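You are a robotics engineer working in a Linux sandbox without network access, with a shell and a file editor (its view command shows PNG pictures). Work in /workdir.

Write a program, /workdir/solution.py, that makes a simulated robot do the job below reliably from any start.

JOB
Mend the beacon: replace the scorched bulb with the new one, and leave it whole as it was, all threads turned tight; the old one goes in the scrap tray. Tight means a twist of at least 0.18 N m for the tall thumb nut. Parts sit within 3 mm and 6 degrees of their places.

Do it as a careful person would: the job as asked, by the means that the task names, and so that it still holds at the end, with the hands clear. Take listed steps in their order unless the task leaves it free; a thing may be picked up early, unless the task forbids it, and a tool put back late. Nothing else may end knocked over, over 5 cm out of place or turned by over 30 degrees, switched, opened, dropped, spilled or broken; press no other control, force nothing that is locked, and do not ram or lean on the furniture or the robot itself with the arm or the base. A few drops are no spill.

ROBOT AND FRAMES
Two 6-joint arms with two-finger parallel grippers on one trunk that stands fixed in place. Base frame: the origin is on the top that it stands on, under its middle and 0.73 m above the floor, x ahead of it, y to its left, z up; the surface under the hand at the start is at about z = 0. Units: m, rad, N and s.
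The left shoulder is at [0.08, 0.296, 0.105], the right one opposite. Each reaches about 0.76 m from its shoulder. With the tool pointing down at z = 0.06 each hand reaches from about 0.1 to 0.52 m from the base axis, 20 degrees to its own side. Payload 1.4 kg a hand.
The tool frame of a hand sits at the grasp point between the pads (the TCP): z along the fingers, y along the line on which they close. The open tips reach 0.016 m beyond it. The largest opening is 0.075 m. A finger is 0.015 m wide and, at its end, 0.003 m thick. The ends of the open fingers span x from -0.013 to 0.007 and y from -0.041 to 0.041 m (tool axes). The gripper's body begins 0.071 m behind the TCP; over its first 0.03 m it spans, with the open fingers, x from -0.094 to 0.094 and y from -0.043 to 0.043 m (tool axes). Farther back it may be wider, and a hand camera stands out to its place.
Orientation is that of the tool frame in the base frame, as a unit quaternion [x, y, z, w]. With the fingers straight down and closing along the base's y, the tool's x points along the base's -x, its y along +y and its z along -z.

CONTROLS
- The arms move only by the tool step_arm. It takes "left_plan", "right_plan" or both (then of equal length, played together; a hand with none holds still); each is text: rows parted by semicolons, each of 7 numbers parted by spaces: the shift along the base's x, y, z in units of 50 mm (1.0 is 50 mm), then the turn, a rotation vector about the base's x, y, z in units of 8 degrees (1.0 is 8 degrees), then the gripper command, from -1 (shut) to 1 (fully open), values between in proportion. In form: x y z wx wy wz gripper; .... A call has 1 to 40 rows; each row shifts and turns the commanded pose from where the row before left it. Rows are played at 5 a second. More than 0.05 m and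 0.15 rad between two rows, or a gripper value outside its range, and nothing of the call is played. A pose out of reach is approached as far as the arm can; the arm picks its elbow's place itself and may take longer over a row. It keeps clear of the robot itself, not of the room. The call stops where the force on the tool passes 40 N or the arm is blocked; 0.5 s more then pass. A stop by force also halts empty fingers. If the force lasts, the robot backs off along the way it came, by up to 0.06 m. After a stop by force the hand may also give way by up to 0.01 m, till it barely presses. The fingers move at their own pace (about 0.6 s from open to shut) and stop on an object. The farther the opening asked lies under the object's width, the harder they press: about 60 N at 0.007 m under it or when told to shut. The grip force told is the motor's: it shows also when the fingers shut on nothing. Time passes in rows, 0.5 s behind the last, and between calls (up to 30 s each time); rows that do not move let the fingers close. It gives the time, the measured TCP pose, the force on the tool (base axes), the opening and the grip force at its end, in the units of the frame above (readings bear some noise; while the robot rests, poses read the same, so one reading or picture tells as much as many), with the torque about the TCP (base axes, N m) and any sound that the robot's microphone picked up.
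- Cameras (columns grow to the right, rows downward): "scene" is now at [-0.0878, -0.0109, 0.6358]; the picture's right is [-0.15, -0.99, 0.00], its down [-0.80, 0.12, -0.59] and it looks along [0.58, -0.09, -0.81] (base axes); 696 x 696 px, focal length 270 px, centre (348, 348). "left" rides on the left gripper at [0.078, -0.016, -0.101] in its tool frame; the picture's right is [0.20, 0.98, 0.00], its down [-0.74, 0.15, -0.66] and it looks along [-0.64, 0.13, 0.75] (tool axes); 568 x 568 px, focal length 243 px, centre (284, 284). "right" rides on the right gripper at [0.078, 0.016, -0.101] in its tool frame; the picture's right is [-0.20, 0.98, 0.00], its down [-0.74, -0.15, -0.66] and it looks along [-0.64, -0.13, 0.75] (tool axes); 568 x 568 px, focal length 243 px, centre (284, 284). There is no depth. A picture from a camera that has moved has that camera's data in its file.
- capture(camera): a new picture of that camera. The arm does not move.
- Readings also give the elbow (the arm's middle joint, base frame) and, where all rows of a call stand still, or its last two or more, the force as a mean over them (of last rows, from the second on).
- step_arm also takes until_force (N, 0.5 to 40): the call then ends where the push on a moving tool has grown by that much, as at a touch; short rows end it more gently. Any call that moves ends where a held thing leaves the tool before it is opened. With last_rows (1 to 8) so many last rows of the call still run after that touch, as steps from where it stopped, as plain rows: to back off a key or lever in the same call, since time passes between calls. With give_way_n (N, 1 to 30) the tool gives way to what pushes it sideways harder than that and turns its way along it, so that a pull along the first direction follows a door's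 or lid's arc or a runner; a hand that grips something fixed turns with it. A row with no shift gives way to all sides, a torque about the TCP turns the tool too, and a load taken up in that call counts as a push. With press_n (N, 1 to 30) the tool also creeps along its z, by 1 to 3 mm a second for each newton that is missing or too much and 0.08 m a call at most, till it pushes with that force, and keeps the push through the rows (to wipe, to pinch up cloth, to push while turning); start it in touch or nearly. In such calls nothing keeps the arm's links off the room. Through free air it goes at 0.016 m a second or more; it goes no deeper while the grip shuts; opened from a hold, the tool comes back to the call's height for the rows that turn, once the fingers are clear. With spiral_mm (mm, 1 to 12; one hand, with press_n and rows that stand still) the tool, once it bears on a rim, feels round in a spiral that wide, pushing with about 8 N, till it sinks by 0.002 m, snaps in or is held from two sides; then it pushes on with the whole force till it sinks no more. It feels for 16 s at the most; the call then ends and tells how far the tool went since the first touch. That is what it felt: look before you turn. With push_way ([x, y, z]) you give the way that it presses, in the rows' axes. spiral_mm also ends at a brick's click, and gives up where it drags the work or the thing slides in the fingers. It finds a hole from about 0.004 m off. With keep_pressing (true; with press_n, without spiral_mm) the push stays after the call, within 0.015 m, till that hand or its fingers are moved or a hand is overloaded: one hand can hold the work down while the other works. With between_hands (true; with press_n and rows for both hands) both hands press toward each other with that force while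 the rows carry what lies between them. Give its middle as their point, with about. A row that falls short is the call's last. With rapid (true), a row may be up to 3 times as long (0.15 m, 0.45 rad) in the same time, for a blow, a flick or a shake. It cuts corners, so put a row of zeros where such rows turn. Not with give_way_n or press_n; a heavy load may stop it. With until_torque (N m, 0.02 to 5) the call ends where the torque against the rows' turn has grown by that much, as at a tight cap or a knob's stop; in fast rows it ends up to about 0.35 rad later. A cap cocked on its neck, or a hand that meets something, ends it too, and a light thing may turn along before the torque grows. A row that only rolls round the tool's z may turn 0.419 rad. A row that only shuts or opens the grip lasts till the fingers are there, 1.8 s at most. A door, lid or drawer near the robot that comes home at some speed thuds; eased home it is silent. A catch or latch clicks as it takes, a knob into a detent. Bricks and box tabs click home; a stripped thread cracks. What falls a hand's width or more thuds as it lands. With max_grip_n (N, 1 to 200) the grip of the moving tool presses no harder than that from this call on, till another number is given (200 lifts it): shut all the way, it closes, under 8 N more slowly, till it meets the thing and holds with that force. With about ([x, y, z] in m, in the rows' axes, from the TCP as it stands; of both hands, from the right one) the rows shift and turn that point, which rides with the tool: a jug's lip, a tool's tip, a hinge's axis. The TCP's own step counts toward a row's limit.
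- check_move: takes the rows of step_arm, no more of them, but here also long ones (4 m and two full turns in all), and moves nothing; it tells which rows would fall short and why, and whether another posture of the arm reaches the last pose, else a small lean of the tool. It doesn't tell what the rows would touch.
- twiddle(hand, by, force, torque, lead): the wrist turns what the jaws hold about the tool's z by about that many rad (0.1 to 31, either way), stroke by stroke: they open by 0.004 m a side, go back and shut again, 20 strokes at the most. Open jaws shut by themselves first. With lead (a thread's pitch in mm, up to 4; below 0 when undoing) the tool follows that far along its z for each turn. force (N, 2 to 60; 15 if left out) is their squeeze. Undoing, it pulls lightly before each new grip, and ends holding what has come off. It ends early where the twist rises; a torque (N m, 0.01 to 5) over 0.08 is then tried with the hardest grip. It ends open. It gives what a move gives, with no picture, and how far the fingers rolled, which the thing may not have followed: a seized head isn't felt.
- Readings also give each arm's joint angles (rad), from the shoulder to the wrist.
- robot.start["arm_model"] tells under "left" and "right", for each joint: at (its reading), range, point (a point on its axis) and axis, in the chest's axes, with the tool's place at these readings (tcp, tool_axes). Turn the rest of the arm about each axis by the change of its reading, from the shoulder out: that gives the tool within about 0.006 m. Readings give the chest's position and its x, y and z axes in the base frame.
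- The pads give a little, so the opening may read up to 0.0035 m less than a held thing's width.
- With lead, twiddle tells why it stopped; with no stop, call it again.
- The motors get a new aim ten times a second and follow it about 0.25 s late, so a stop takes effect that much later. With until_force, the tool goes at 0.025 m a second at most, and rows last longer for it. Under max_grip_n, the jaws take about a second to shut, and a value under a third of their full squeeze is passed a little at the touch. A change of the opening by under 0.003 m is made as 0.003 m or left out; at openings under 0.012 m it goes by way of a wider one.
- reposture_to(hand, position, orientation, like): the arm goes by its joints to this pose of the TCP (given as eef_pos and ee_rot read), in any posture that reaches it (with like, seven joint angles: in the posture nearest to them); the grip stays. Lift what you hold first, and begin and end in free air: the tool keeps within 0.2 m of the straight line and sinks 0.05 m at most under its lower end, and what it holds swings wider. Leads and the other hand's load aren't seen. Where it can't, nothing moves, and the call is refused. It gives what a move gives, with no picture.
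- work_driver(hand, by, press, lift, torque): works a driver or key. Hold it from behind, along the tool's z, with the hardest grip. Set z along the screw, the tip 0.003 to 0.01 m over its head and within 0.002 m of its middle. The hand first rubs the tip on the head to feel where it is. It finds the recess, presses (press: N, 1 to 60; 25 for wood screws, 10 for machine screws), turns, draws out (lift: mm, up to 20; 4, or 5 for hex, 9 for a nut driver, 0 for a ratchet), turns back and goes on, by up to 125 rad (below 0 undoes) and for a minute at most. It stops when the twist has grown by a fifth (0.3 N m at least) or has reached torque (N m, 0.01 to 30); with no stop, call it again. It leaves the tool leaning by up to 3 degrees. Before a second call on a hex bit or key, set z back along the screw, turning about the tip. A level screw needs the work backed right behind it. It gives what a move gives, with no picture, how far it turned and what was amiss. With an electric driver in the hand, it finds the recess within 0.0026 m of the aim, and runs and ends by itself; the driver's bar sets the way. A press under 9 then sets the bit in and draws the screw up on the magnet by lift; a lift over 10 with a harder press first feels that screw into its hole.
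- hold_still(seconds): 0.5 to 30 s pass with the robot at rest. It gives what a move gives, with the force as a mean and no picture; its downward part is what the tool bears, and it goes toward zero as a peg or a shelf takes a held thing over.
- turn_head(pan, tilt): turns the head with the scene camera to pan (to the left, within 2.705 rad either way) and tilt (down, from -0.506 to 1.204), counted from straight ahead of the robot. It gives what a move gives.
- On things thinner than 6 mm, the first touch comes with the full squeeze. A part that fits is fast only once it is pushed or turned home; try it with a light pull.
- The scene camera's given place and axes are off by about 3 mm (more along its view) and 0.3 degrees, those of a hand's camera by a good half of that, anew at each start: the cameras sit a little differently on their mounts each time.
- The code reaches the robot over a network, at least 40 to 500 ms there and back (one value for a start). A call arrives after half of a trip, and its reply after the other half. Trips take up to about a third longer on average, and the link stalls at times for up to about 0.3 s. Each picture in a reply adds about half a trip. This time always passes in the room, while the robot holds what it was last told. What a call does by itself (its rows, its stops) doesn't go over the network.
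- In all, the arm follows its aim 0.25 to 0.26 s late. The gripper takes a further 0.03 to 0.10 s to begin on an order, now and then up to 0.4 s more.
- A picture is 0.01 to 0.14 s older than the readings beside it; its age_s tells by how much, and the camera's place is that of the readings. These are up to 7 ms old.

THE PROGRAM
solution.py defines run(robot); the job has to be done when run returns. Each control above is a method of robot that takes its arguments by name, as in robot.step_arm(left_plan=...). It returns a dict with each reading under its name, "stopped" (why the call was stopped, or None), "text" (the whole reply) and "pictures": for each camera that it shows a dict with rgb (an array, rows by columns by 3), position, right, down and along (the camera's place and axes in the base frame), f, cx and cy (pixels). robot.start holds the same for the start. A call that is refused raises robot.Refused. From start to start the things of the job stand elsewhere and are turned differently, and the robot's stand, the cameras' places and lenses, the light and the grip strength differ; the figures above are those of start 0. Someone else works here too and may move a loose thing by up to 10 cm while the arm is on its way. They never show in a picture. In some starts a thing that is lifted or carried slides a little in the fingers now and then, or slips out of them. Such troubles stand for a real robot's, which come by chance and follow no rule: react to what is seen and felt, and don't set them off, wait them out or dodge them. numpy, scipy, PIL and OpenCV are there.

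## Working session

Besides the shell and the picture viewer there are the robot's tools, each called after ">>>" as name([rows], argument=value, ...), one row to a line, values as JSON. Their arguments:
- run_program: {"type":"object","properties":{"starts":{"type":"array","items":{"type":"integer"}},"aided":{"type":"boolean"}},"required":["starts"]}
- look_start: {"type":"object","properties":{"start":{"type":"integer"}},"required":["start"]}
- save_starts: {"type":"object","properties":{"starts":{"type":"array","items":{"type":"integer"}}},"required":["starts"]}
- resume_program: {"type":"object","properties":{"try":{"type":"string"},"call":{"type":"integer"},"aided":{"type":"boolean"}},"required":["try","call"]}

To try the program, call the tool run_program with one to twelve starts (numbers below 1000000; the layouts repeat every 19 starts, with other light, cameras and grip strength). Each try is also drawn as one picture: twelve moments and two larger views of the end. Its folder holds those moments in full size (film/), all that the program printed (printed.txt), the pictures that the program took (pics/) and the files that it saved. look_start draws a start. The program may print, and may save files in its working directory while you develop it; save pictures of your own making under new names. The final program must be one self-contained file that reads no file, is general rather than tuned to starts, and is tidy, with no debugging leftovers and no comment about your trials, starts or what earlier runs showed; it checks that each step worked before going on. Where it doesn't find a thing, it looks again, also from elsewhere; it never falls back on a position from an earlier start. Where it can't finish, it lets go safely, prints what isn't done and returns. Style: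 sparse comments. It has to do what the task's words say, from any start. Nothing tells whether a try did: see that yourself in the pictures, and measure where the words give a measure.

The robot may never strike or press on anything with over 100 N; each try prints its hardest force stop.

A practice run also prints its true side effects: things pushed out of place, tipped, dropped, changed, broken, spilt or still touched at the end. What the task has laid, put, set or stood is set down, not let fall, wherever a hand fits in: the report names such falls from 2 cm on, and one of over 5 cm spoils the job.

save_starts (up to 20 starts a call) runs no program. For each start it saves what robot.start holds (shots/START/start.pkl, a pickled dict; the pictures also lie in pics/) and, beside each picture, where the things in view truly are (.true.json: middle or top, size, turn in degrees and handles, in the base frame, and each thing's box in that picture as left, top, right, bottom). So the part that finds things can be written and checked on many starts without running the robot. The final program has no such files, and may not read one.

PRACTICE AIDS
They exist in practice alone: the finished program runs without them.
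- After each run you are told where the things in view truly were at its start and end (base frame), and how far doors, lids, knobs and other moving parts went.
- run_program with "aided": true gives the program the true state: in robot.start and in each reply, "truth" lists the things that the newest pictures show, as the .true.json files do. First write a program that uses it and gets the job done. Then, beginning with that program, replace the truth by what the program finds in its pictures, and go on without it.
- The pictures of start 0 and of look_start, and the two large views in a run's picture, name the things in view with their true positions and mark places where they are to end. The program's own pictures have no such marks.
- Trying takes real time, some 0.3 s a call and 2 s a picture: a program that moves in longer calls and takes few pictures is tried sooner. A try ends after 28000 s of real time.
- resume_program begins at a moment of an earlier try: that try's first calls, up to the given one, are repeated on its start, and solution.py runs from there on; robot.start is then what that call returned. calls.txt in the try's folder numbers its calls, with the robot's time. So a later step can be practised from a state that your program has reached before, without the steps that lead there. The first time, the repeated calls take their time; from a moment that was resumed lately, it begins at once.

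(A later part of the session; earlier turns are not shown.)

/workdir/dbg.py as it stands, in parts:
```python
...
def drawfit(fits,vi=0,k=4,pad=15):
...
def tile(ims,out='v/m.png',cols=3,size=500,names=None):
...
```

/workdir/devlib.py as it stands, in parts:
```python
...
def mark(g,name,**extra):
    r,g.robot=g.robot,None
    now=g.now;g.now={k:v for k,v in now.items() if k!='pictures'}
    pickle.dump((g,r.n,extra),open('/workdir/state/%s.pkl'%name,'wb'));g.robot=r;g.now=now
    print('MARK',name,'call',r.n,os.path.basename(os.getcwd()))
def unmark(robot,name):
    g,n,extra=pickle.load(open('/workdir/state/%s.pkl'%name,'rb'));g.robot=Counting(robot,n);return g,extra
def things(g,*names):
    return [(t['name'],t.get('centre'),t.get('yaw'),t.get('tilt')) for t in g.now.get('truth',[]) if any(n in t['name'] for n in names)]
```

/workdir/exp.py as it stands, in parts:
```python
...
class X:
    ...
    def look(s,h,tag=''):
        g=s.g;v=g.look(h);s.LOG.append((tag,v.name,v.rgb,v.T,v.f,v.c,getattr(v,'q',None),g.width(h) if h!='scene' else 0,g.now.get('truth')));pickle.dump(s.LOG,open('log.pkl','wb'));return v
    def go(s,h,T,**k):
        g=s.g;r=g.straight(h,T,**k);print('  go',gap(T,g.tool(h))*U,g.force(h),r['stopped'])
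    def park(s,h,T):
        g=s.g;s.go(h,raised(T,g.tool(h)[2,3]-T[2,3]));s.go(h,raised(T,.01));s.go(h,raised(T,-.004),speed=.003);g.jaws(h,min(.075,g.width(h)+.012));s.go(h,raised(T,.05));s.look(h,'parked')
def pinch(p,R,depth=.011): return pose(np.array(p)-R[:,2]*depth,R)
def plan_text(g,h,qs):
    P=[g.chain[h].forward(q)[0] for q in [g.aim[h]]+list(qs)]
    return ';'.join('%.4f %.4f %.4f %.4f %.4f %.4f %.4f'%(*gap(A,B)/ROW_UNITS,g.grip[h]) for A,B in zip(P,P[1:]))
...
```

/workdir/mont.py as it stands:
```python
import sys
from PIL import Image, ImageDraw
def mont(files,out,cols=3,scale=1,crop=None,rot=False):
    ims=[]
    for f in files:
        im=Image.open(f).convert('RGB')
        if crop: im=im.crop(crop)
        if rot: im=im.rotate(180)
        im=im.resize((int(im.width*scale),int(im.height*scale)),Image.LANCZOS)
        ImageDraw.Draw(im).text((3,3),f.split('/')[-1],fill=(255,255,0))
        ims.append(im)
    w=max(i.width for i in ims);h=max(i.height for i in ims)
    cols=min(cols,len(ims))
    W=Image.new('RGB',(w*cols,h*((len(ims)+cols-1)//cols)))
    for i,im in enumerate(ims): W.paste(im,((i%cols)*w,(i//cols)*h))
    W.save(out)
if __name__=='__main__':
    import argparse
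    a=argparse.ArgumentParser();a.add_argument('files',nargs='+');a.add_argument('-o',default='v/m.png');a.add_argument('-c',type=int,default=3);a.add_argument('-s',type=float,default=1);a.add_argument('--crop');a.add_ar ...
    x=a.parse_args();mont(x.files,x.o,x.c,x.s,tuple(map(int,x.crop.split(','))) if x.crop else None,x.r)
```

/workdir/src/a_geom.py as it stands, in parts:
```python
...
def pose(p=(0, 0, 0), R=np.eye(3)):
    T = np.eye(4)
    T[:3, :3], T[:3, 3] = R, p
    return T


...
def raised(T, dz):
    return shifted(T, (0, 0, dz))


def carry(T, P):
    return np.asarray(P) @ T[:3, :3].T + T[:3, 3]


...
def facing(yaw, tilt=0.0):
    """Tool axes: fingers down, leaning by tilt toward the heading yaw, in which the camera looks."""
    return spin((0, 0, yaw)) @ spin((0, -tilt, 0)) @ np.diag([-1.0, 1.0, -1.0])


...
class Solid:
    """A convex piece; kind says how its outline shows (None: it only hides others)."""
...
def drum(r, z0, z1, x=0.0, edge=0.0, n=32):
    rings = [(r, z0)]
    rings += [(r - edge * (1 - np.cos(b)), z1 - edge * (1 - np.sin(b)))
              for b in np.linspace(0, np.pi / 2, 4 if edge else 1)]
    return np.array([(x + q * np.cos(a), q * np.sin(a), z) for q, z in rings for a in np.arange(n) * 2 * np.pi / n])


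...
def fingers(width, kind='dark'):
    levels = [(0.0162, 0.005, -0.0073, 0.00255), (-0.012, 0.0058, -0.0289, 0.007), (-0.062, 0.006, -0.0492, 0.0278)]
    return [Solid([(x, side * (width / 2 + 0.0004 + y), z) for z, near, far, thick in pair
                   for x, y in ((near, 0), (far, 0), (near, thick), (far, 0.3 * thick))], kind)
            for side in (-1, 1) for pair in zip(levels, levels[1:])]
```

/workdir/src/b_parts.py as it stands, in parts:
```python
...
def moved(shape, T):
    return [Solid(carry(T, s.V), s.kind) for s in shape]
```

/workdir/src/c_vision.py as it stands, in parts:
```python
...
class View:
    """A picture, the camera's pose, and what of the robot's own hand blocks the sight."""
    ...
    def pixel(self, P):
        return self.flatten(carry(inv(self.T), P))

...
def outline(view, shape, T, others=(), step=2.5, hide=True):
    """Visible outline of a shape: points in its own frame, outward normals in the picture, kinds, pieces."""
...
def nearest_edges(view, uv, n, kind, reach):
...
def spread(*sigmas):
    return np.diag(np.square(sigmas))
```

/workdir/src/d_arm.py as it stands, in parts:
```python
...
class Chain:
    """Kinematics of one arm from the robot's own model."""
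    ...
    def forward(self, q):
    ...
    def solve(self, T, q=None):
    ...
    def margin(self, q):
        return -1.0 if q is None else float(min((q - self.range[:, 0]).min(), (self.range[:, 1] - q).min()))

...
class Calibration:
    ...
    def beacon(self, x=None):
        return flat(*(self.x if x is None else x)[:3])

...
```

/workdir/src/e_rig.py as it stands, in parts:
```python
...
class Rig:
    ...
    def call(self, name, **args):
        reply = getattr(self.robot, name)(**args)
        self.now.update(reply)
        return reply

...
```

View /workdir/v/m.png

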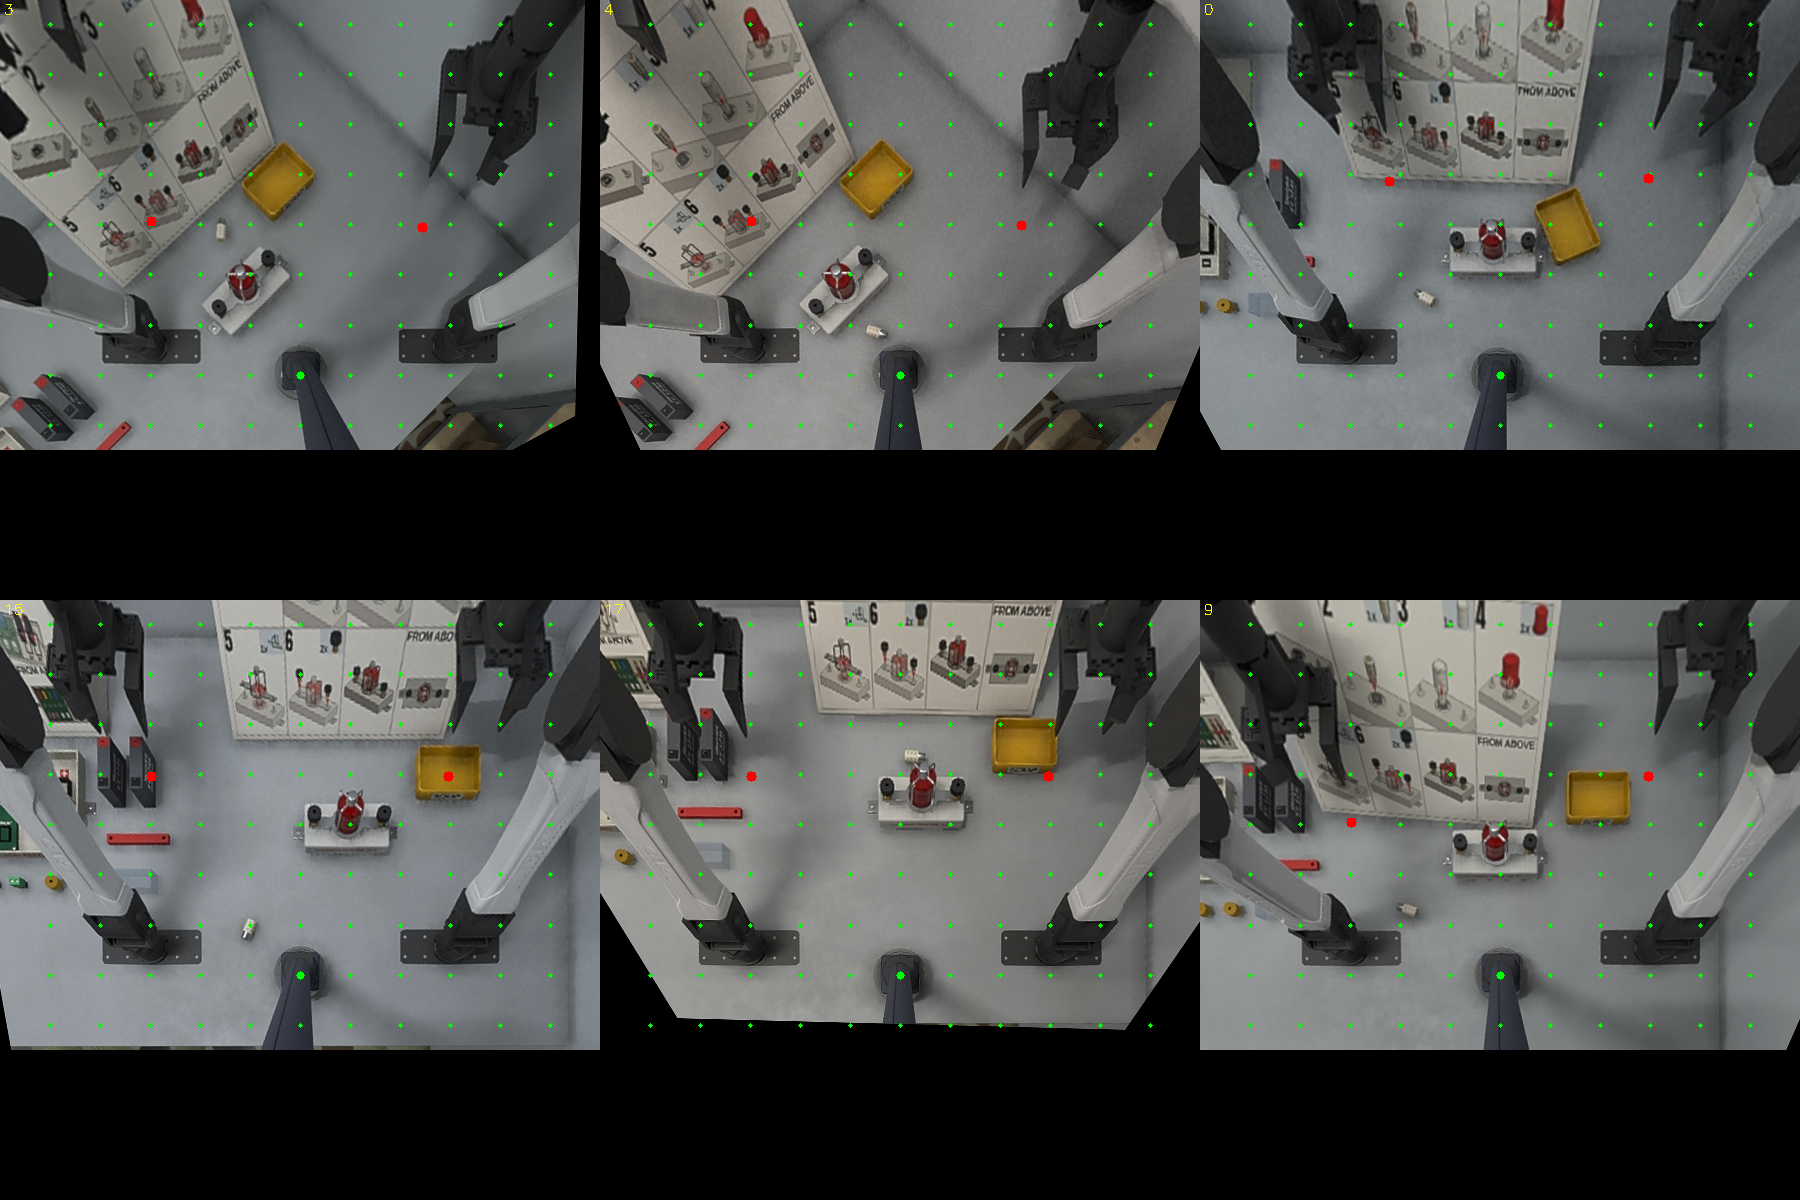

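```bash
cd /workdir; cat > meas.py <<'EOF'
from devlib import *
from scipy.optimize import minimize
def load(run,tags=None):
    out=[]
    for tag,name,rgb,T,f,c,q,w,tr in pickle.load(open(f'runs/{run}/log.pkl','rb')):
        if tags and tag not in tags or name=='scene':continue
        v=View(dict(rgb=rgb,f=f,cx=c[0]+.5,cy=c[1]+.5,position=T[:3,3],right=T[:3,0],down=T[:3,1],along=T[:3,2]));v.name=name;v.q=q;v.tag=tag;v.last_row=372;v.truth=tr;v.w=w
        v.own=[(s,inv(MOUNT[name])) for s in fingers(w)];out.append(v)
    return out
def cost(views,shape,T,others=()):
    c=0;n=0
    for v in views:
        P,nn,kind,piece=outline(v,shape,T,others,step=1.5)
        d,w=nearest_edges(v,v.pixel(carry(T,P)),nn,kind,2.5)
        c+=(w*np.exp(-(d/.7)**2)).sum();n+=len(d)
    return -c/max(n,1)
def measure(name,views,make,p0,T,others=()):
    r=minimize(lambda p:cost(views,make(*(p/1e3)),T,others),np.array(p0,float),method='Nelder-Mead',options=dict(initial_simplex=np.array(p0)+np.vstack([np.zeros(len(p0)),np.eye(len(p0))*.8]),xatol=.05,fatol=1e-3))
    print(name,r.x,r.fun);return make(*(r.x/1e3))
if __name__=='__main__':
    g,_=unmark(type('R',(),dict(start=0,Refused=0)),'h');B=g.cal.beacon()
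    VL=load('010_start2',('lens','at lens'));VD=load('011_start2',('diffuser','at diff'));VB=load('011_start2',('bulb','at bulb'));VS=load('011_start2',('bulb up','diff up'))
    S=spread(.0007,.0007,.0007,.003,.003,.003)
    old=[Solid(drum(.01,.041,.068,edge=.003),'dark'),Solid(drum(.0115,.028,.037),'dark')]
    for V,sh in((VL,BASE+moved(LENS,pose((0,0,.028)))),(VD,BASE),(VB,BASE+old),(VS,BASE)):
        for v in V:
            f=Fit([v],sh,B,S);print(v.tag,f.count,round(f.share,2),f.off*U);v.T=B@inv(f.T)@v.T
    A=VL+VD+VB+VS
    col=measure('collar',A,lambda r,h:[Solid(drum(r,.028,h,x=x),'any') for x in(STUD,-STUD)],[10,32],B)
    st=measure('stud',A,lambda r,h:[Solid(drum(r,.032,h,x=x,edge=.001),'any') for x in(STUD,-STUD)],[3,46],B)
    ring=measure('ring',VB+VS,lambda r,h:[Solid(drum(r,.028,h),'any')],[19.5,33],B,[(s,B) for s in old])
    so=measure('socket',VS[-1:]+VB,lambda r,h:[Solid(drum(r,.028,h),'dark')],[11.5,37],B,[(old[0],B)])
    ob=measure('old',VB,lambda r,h,e:[Solid(drum(r,.041,h,edge=abs(e)),'dark')],[10,68,3],B,[(old[1],B)])
    df=measure('diff',VD,lambda r,h,e:[Solid(drum(r,.028,h,edge=abs(e)),'any')],[16.5,75,3],B)
    le=measure('lens',VL,lambda r,h,e,r2,h2:[Solid(drum(r,.032,h,edge=abs(e)),'red'),Solid(drum(r2,.028,h2),'red')],[23,82,5,29,32],B)
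    S0=spread(*[1e-6]*6)
    tile([drawfit(Fit([v],BASE+col+st+x,B,S0,reaches=(2,))) for v,x in((VL[1],le),(VL[3],le),(VD[0],df),(VD[3],df),(VB[1],ob+so+ring),(VS[-1],so+ring))],cols=3,size=640)
EOF
python meas.py
```

```text
lens 188 0.69 [-1.46  0.56  0.93 -0.13  0.08 -0.1 ]
lens 205 0.65 [ 0.31  2.25  1.23  0.01  0.13 -0.15]
lens 309 0.83 [-1.23 -0.51 -0.25 -0.08 -0.03 -0.23]
at lens 266 0.59 [-0.95  0.78  1.11 -0.26  0.08 -0.24]
diffuser 103 0.71 [-1.28 -0.12  0.77 -0.02  0.06  0.06]
diffuser 134 0.72 [-0.05  1.09  0.89 -0.01  0.01 -0.13]
diffuser 199 0.92 [-2.   -1.16  0.24  0.01  0.15 -0.03]
at diff 194 0.73 [-0.83  0.15  0.74 -0.06  0.02 -0.26]
bulb 151 0.74 [-0.88  0.    0.75 -0.08  0.09 -0.02]
bulb 174 0.76 [ 0.09  1.44  0.85 -0.04 -0.03 -0.12]
bulb 239 0.83 [-1.78 -1.28  0.22 -0.03  0.12 -0.08]
bulb 263 0.79 [-1.   -0.3   0.65 -0.17  0.04 -0.21]
at bulb 238 0.73 [ 0.43 -0.01  0.4  -0.23 -0.2  -0.17]
diff up 183 0.73 [-0.53  0.29  0.8  -0.03  0.06 -0.27]
diff up 189 0.83 [-0.38  0.25  0.61 -0.03  0.05 -0.17]
bulb up 174 0.79 [ 0.73 -0.64  0.09 -0.04 -0.01 -0.05]
collar [ 8.95 31.72] -0.32920480906413524
stud [ 2.66 45.17] -0.4096231631919723
ring [20.21 28.63] -0.5002030236219717
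socket [11.92 38.17] -0.7277279788615867
old [ 9.88 68.72  2.93] -0.5092956538946712
diff [16.78 74.82  3.18] -0.34161194623218283
lens [22.92 82.35  5.11 28.32 32.97] -0.5232866608970164
```

View /workdir/v/m.png

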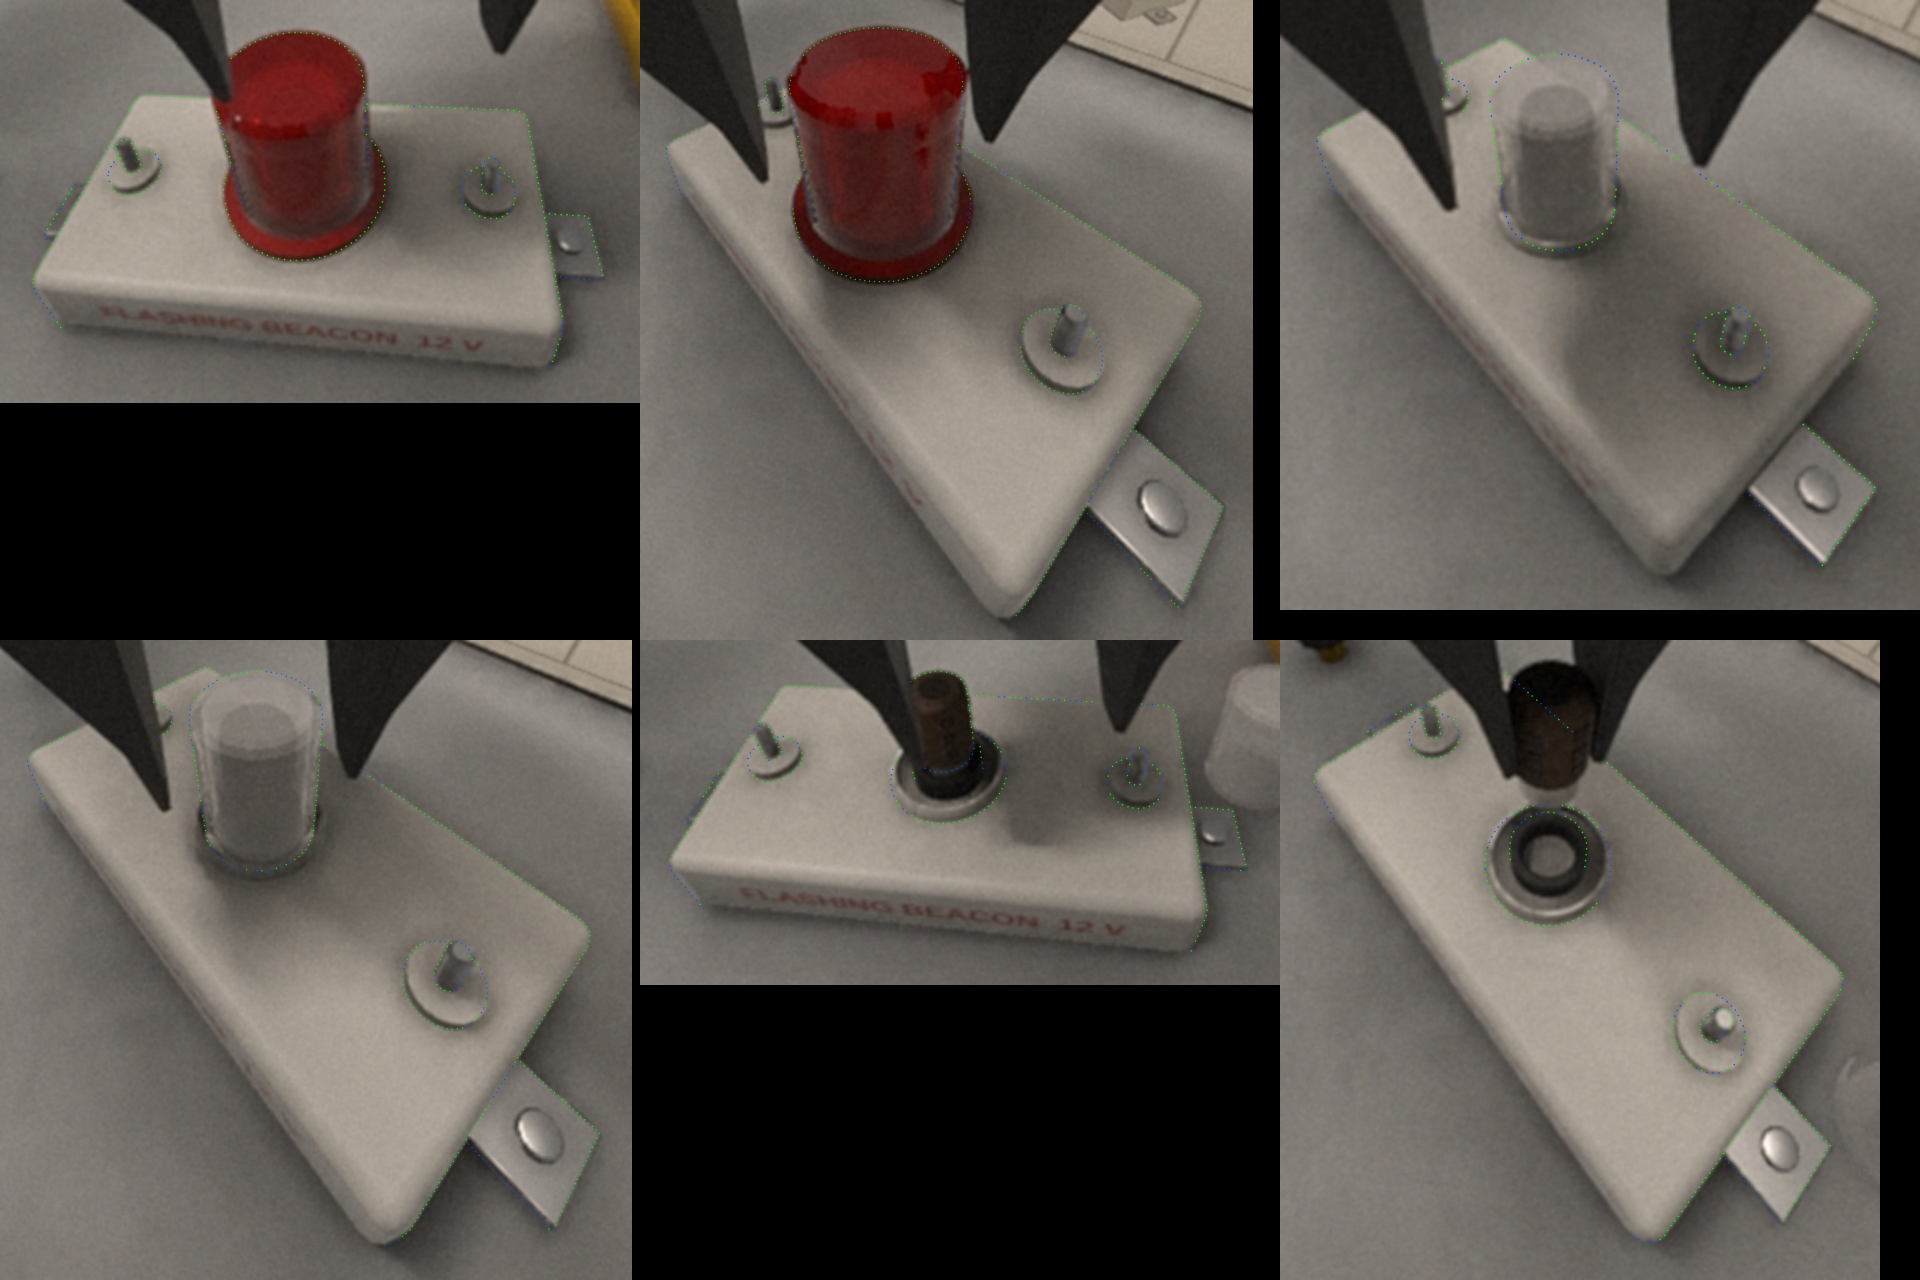

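```bash
cd /workdir; python - <<'EOF'
from devlib import *
st=pickle.load(open('shots/2/start.pkl','rb'))
c=Chain(st,'right');print(np.round(c.range,2));print(c.at)
T,J,p=c.forward(np.array([0,0,1.571,1.571,1.571,0.]));print(np.round(p,3),np.round(T,3))
for q in ([0,-.5,1.7,1.45,1.57,0],[0,-.6,1.9,1.45,1.57,0],[0,-.4,1.8,1.5,1.57,0]):
    T,J,p=c.forward(np.array(q));print(q,np.round(T[:3,3],3),np.round(T[:3,2],2),np.round(p[2:],3).tolist())
EOF
cat > solution.py <<'EOF'
import sys; sys.path.insert(0,'/workdir')
from exp import *
def run(robot):
    g,_=unmark(robot,'h');cal=g.cal;h='right';B=cal.beacon();c=B[:3,3];x=X(g);go=x.go;g.lead[h]*=0
    ch=g.chain[h];gr=g.grip[h]
    def ok(T):
        q=ch.solve(T)
        if ch.margin(q)<0:return 'ik'
        r=g.call('check_move',right_plan=plan_text(g,h,[ch.solve(raised(T,.05)) if ch.margin(ch.solve(raised(T,.05)))>0 else q,q]));t=r['text']
        return 'ok' if 'every row' in t else t.split('(')[1].split(';')[0][7:]+t.split('short by')[1][:8]
    for yaw,xs in ((np.pi/2,(.06,.07,.08)),(np.pi,(.11,.12,.13,.14,.15)),(0,(.11,.12,.13,.14,.15))):
        for X_ in xs: print('pole',round(yaw,2),X_,ok(pose((X_,0,.03),facing(yaw if yaw else 1e-3+0.0))) if yaw!=np.pi else ok(pose((X_,0,.03),facing(3.1))))
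    for z in (.02,.07):
      for dh in (0,.8,1.57):
        print('foot',z,dh,[(r,ok(pose((.06+r*np.cos(.8),-.3+r*np.sin(.8),z),facing(.8+dh)))) for r in (.12,.14,.16,.18)])
    K=pinch((.35,-.19,.004+.0138+.02),facing(.4),0)
    go(h,pose((.28,-.1,.13),facing(.6,.1)));x.look(h,'tray');go(h,raised(K,.06));x.look(h,'tray');x.park(h,K);print(things(g,'scorched'))
    go(h,pose((.3,-.15,.13),facing(.6,.1)))
    for yaw,d in ((1.05,(0,0,.11)),(2.2,(0,0,.11)),(2.9,(0,0,.11)),(2.95,(0,0,.07))):
        go(h,pose(np.array((.161,-.115,0))+d,facing(yaw)));x.look(h,'new')
    mark(g,'l')
EOF
```

```text
[[-2.58  3.02]
 [-1.54  2.06]
 [ 0.03  3.05]
 [-1.54  1.54]
 [ 0.03  3.11]
 [-2.06  2.06]]
[0.01 0.45 1.29 1.43 1.57 0.01]
[[ 0.06 -0.3   0.06]
 [ 0.08 -0.3   0.1 ]
 [ 0.08 -0.3   0.37]
 [ 0.33 -0.3   0.43]
 [ 0.36 -0.3   0.35]
 [ 0.33 -0.3   0.32]] [[-1.   -0.   -0.    0.28]
 [-0.    1.   -0.   -0.3 ]
 [ 0.   -0.   -1.    0.19]
 [ 0.    0.    0.    1.  ]]
[0, -0.5, 1.7, 1.45, 1.57, 0] [ 0.23 -0.3   0.25] [ 0.47  0.   -0.88] [[-0.046, -0.3, 0.337], [0.16, -0.3, 0.482], [0.23, -0.3, 0.435], [0.212, -0.3, 0.385]]
[0, -0.6, 1.9, 1.45, 1.57, 0] [ 0.2  -0.3   0.21] [ 0.38  0.   -0.92] [[-0.069, -0.3, 0.323], [0.151, -0.3, 0.446], [0.216, -0.3, 0.393], [0.193, -0.3, 0.345]]
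[0, -0.4, 1.8, 1.5, 1.57, 0] [ 0.22 -0.3   0.2 ] [ 0.24  0.   -0.97] [[-0.023, -0.3, 0.348], [0.209, -0.3, 0.449], [0.265, -0.3, 0.387], [0.235, -0.3, 0.343]]
```

>>> resume_program(try="011_start2", call=482, aided=true)

```text
start 2: the program ran to its end; ended at 895 s after 56 calls; force stops 0; side effects: none; picture: runs/018_start2/film.png
truly, at the start (base frame, m): red lens middle [0.24, 0.01, 0.055], turned -90.0 degrees; wire guard middle [0.24, 0.01, 0.067], turned -90.0 degrees; new bulb middle [0.161, -0.125, 0.01], turned -11.0 degrees; tall thumb nut middle [0.24, 0.074, 0.049], turned -90.0 degrees; tall thumb nut middle [0.24, -0.054, 0.049], turned -90.0 degrees; scrap tray inside top [0.35, -0.19, 0.004], turned -90.0 degrees; standby battery middle [0.34, 0.405, 0.029], turned -90.0 degrees; scrap tray middle [0.35, -0.19, 0.013], turned -90.0 degrees; standby battery middle [0.34, 0.465, 0.029], turned -90.0 degrees; red clamp bar middle [0.225, 0.425, 0.005], turned -90.0 degrees; clear fuse cover middle [0.135, 0.43, 0.015], turned -90.0 degrees; leaflet middle [0.516, -0.007, 0.133], turned -89.0 degrees; brass thumb nut middle [0.135, 0.53, 0.009], turned 90.0 degrees; brass thumb nut middle [0.135, 0.59, 0.009], turned 90.0 degrees; leaflet middle [0.529, 0.7, 0.133], turned -90.0 degrees
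truly, at the end (base frame, m): clear diffuser middle [0.271, -0.104, 0.024], turned -104.0 degrees; red lens middle [0.146, -0.181, 0.027], turned -107.0 degrees; wire guard middle [0.201, -0.264, 0.036], turned -159.0 degrees; new bulb middle [0.161, -0.125, 0.01], turned -11.0 degrees; tall thumb nut middle [0.24, 0.169, 0.014], turned -134.0 degrees; tall thumb nut middle [0.241, -0.169, 0.014], turned -17.0 degrees; standby battery middle [0.34, 0.405, 0.029], turned -90.0 degrees; scrap tray middle [0.35, -0.19, 0.013], turned -90.0 degrees; red clamp bar middle [0.225, 0.425, 0.005], turned -90.0 degrees; clear fuse cover middle [0.135, 0.43, 0.015], turned -90.0 degrees; standby battery middle [0.34, 0.465, 0.029], turned -90.0 degrees; leaflet middle [0.516, -0.007, 0.133], turned -89.0 degrees
pole 1.57 0.06 the arm would meet the robot's body 0.038 m
pole 1.57 0.07 the arm would meet the robot's body 0.012 m
pole 1.57 0.08 ok
pole 3.14 0.11 the arm would meet the robot's body 0.022 m
pole 3.14 0.12 the arm would meet the robot's body 0.011 m
pole 3.14 0.13 ok
pole 3.14 0.14 ok
pole 3.14 0.15 ok
pole 0 0.11 ok
pole 0 0.12 ok
pole 0 0.13 ok
pole 0 0.14 ok
pole 0 0.15 ok
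foot 0.02 0 [(0.12, "the arm would meet the robot's body 0.017 m"), (0.14, "the arm would meet the robot's body 0.05 m "), (0.16, "the arm would meet the robot's body 0.02 m "), (0.18, 'ok')]
foot 0.02 0.8 [(0.12, "the arm would meet the robot's body 0.009 m"), (0.14, 'ok'), (0.16, 'ok'), (0.18, 'ok')]
foot 0.02 1.57 [(0.12, "the arm would meet the robot's body 0.009 m"), (0.14, 'ok'), (0.16, 'ok'), (0.18, 'ok')]
foot 0.07 0 [(0.12, "the arm would meet the robot's body 0.019 m"), (0.14, 'ok'), (0.16, 'ok'), (0.18, 'ok')]
foot 0.07 0.8 [(0.12, 'ok'), (0.14, 'ok'), (0.16, 'ok'), (0.18, 'ok')]
foot 0.07 1.57 [(0.12, 'ok'), (0.14, 'ok'), (0.16, 'ok'), (0.18, 'ok')]
  go [-0.99  2.7  -0.81 -0.32  0.1   0.62] [1.8 2.2 1.2] None
  go [-2.08  0.5  -0.31 -0.17 -0.26  0.06] [-2.6 -1.  -0.9] None
  go [-1.98  0.5  -0.   -0.17 -0.26  0.06] [-2.6  0.3 -0.8] None
  go [-0.03  0.77  1.39 -0.   -0.58  0.06] [-1.3 -0.4  0. ] None
  go [-0.05  1.26  2.53 -0.   -0.58  0.06] [1.1 1.5 2.7] None
  go [-1.29 -0.6  -4.33 -0.37  0.29  0.06] [-0.8 -0.2 -1.1] None
[('scorched bulb', [0.351, -0.186, 0.024], -128.0, 0)]
  go [ 2.26 -0.3  -0.52 -0.08 -0.22 -0.33] [-1.8 -1.7 -0.9] None
  go [ 1.28  0.6  -1.14 -0.09  0.1  -0.12] [0.4 0.2 1.5] None
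  go [ 1.3   0.88 -0.5   0.28 -0.07 -0.27] [ 1.  -1.5 -1.2] None
  go [ 0.87  0.3  -0.78  0.28 -0.06 -0.6 ] [-0.1  2.1 -0.5] None
  go [-0.34 -0.73  1.06  0.5  -0.17 -0.69] [-0.1 -0.4  1.9] None
MARK l call 538 018_start2
```

```bash
cd /workdir; cat runs/018_start2/printed.txt | cut -c1-300 | head -17; python mont.py $(ls runs/018_start2/pics/*t.png | tail -7) -o v/m.png -c 4 -s 1.4 --crop 120,100,450,400 -r
```

```text
pole 1.57 0.06 the arm would meet the robot's body 0.038 m
pole 1.57 0.07 the arm would meet the robot's body 0.012 m
pole 1.57 0.08 ok
pole 3.14 0.11 the arm would meet the robot's body 0.022 m
pole 3.14 0.12 the arm would meet the robot's body 0.011 m
pole 3.14 0.13 ok
pole 3.14 0.14 ok
pole 3.14 0.15 ok
pole 0 0.11 ok
pole 0 0.12 ok
pole 0 0.13 ok
pole 0 0.14 ok
pole 0 0.15 ok
foot 0.02 0 [(0.12, "the arm would meet the robot's body 0.017 m"), (0.14, "the arm would meet the robot's body 0.05 m "), (0.16, "the arm would meet the robot's body 0.02 m "), (0.18, 'ok')]
foot 0.02 0.8 [(0.12, "the arm would meet the robot's body 0.009 m"), (0.14, 'ok'), (0.16, 'ok'), (0.18, 'ok')]
foot 0.02 1.57 [(0.12, "the arm would meet the robot's body 0.009 m"), (0.14, 'ok'), (0.16, 'ok'), (0.18, 'ok')]
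foot 0.07 0 [(0.12, "the arm would meet the robot's body 0.019 m"), (0.14, 'ok'), (0.16, 'ok'), (0.18, 'ok')]
```

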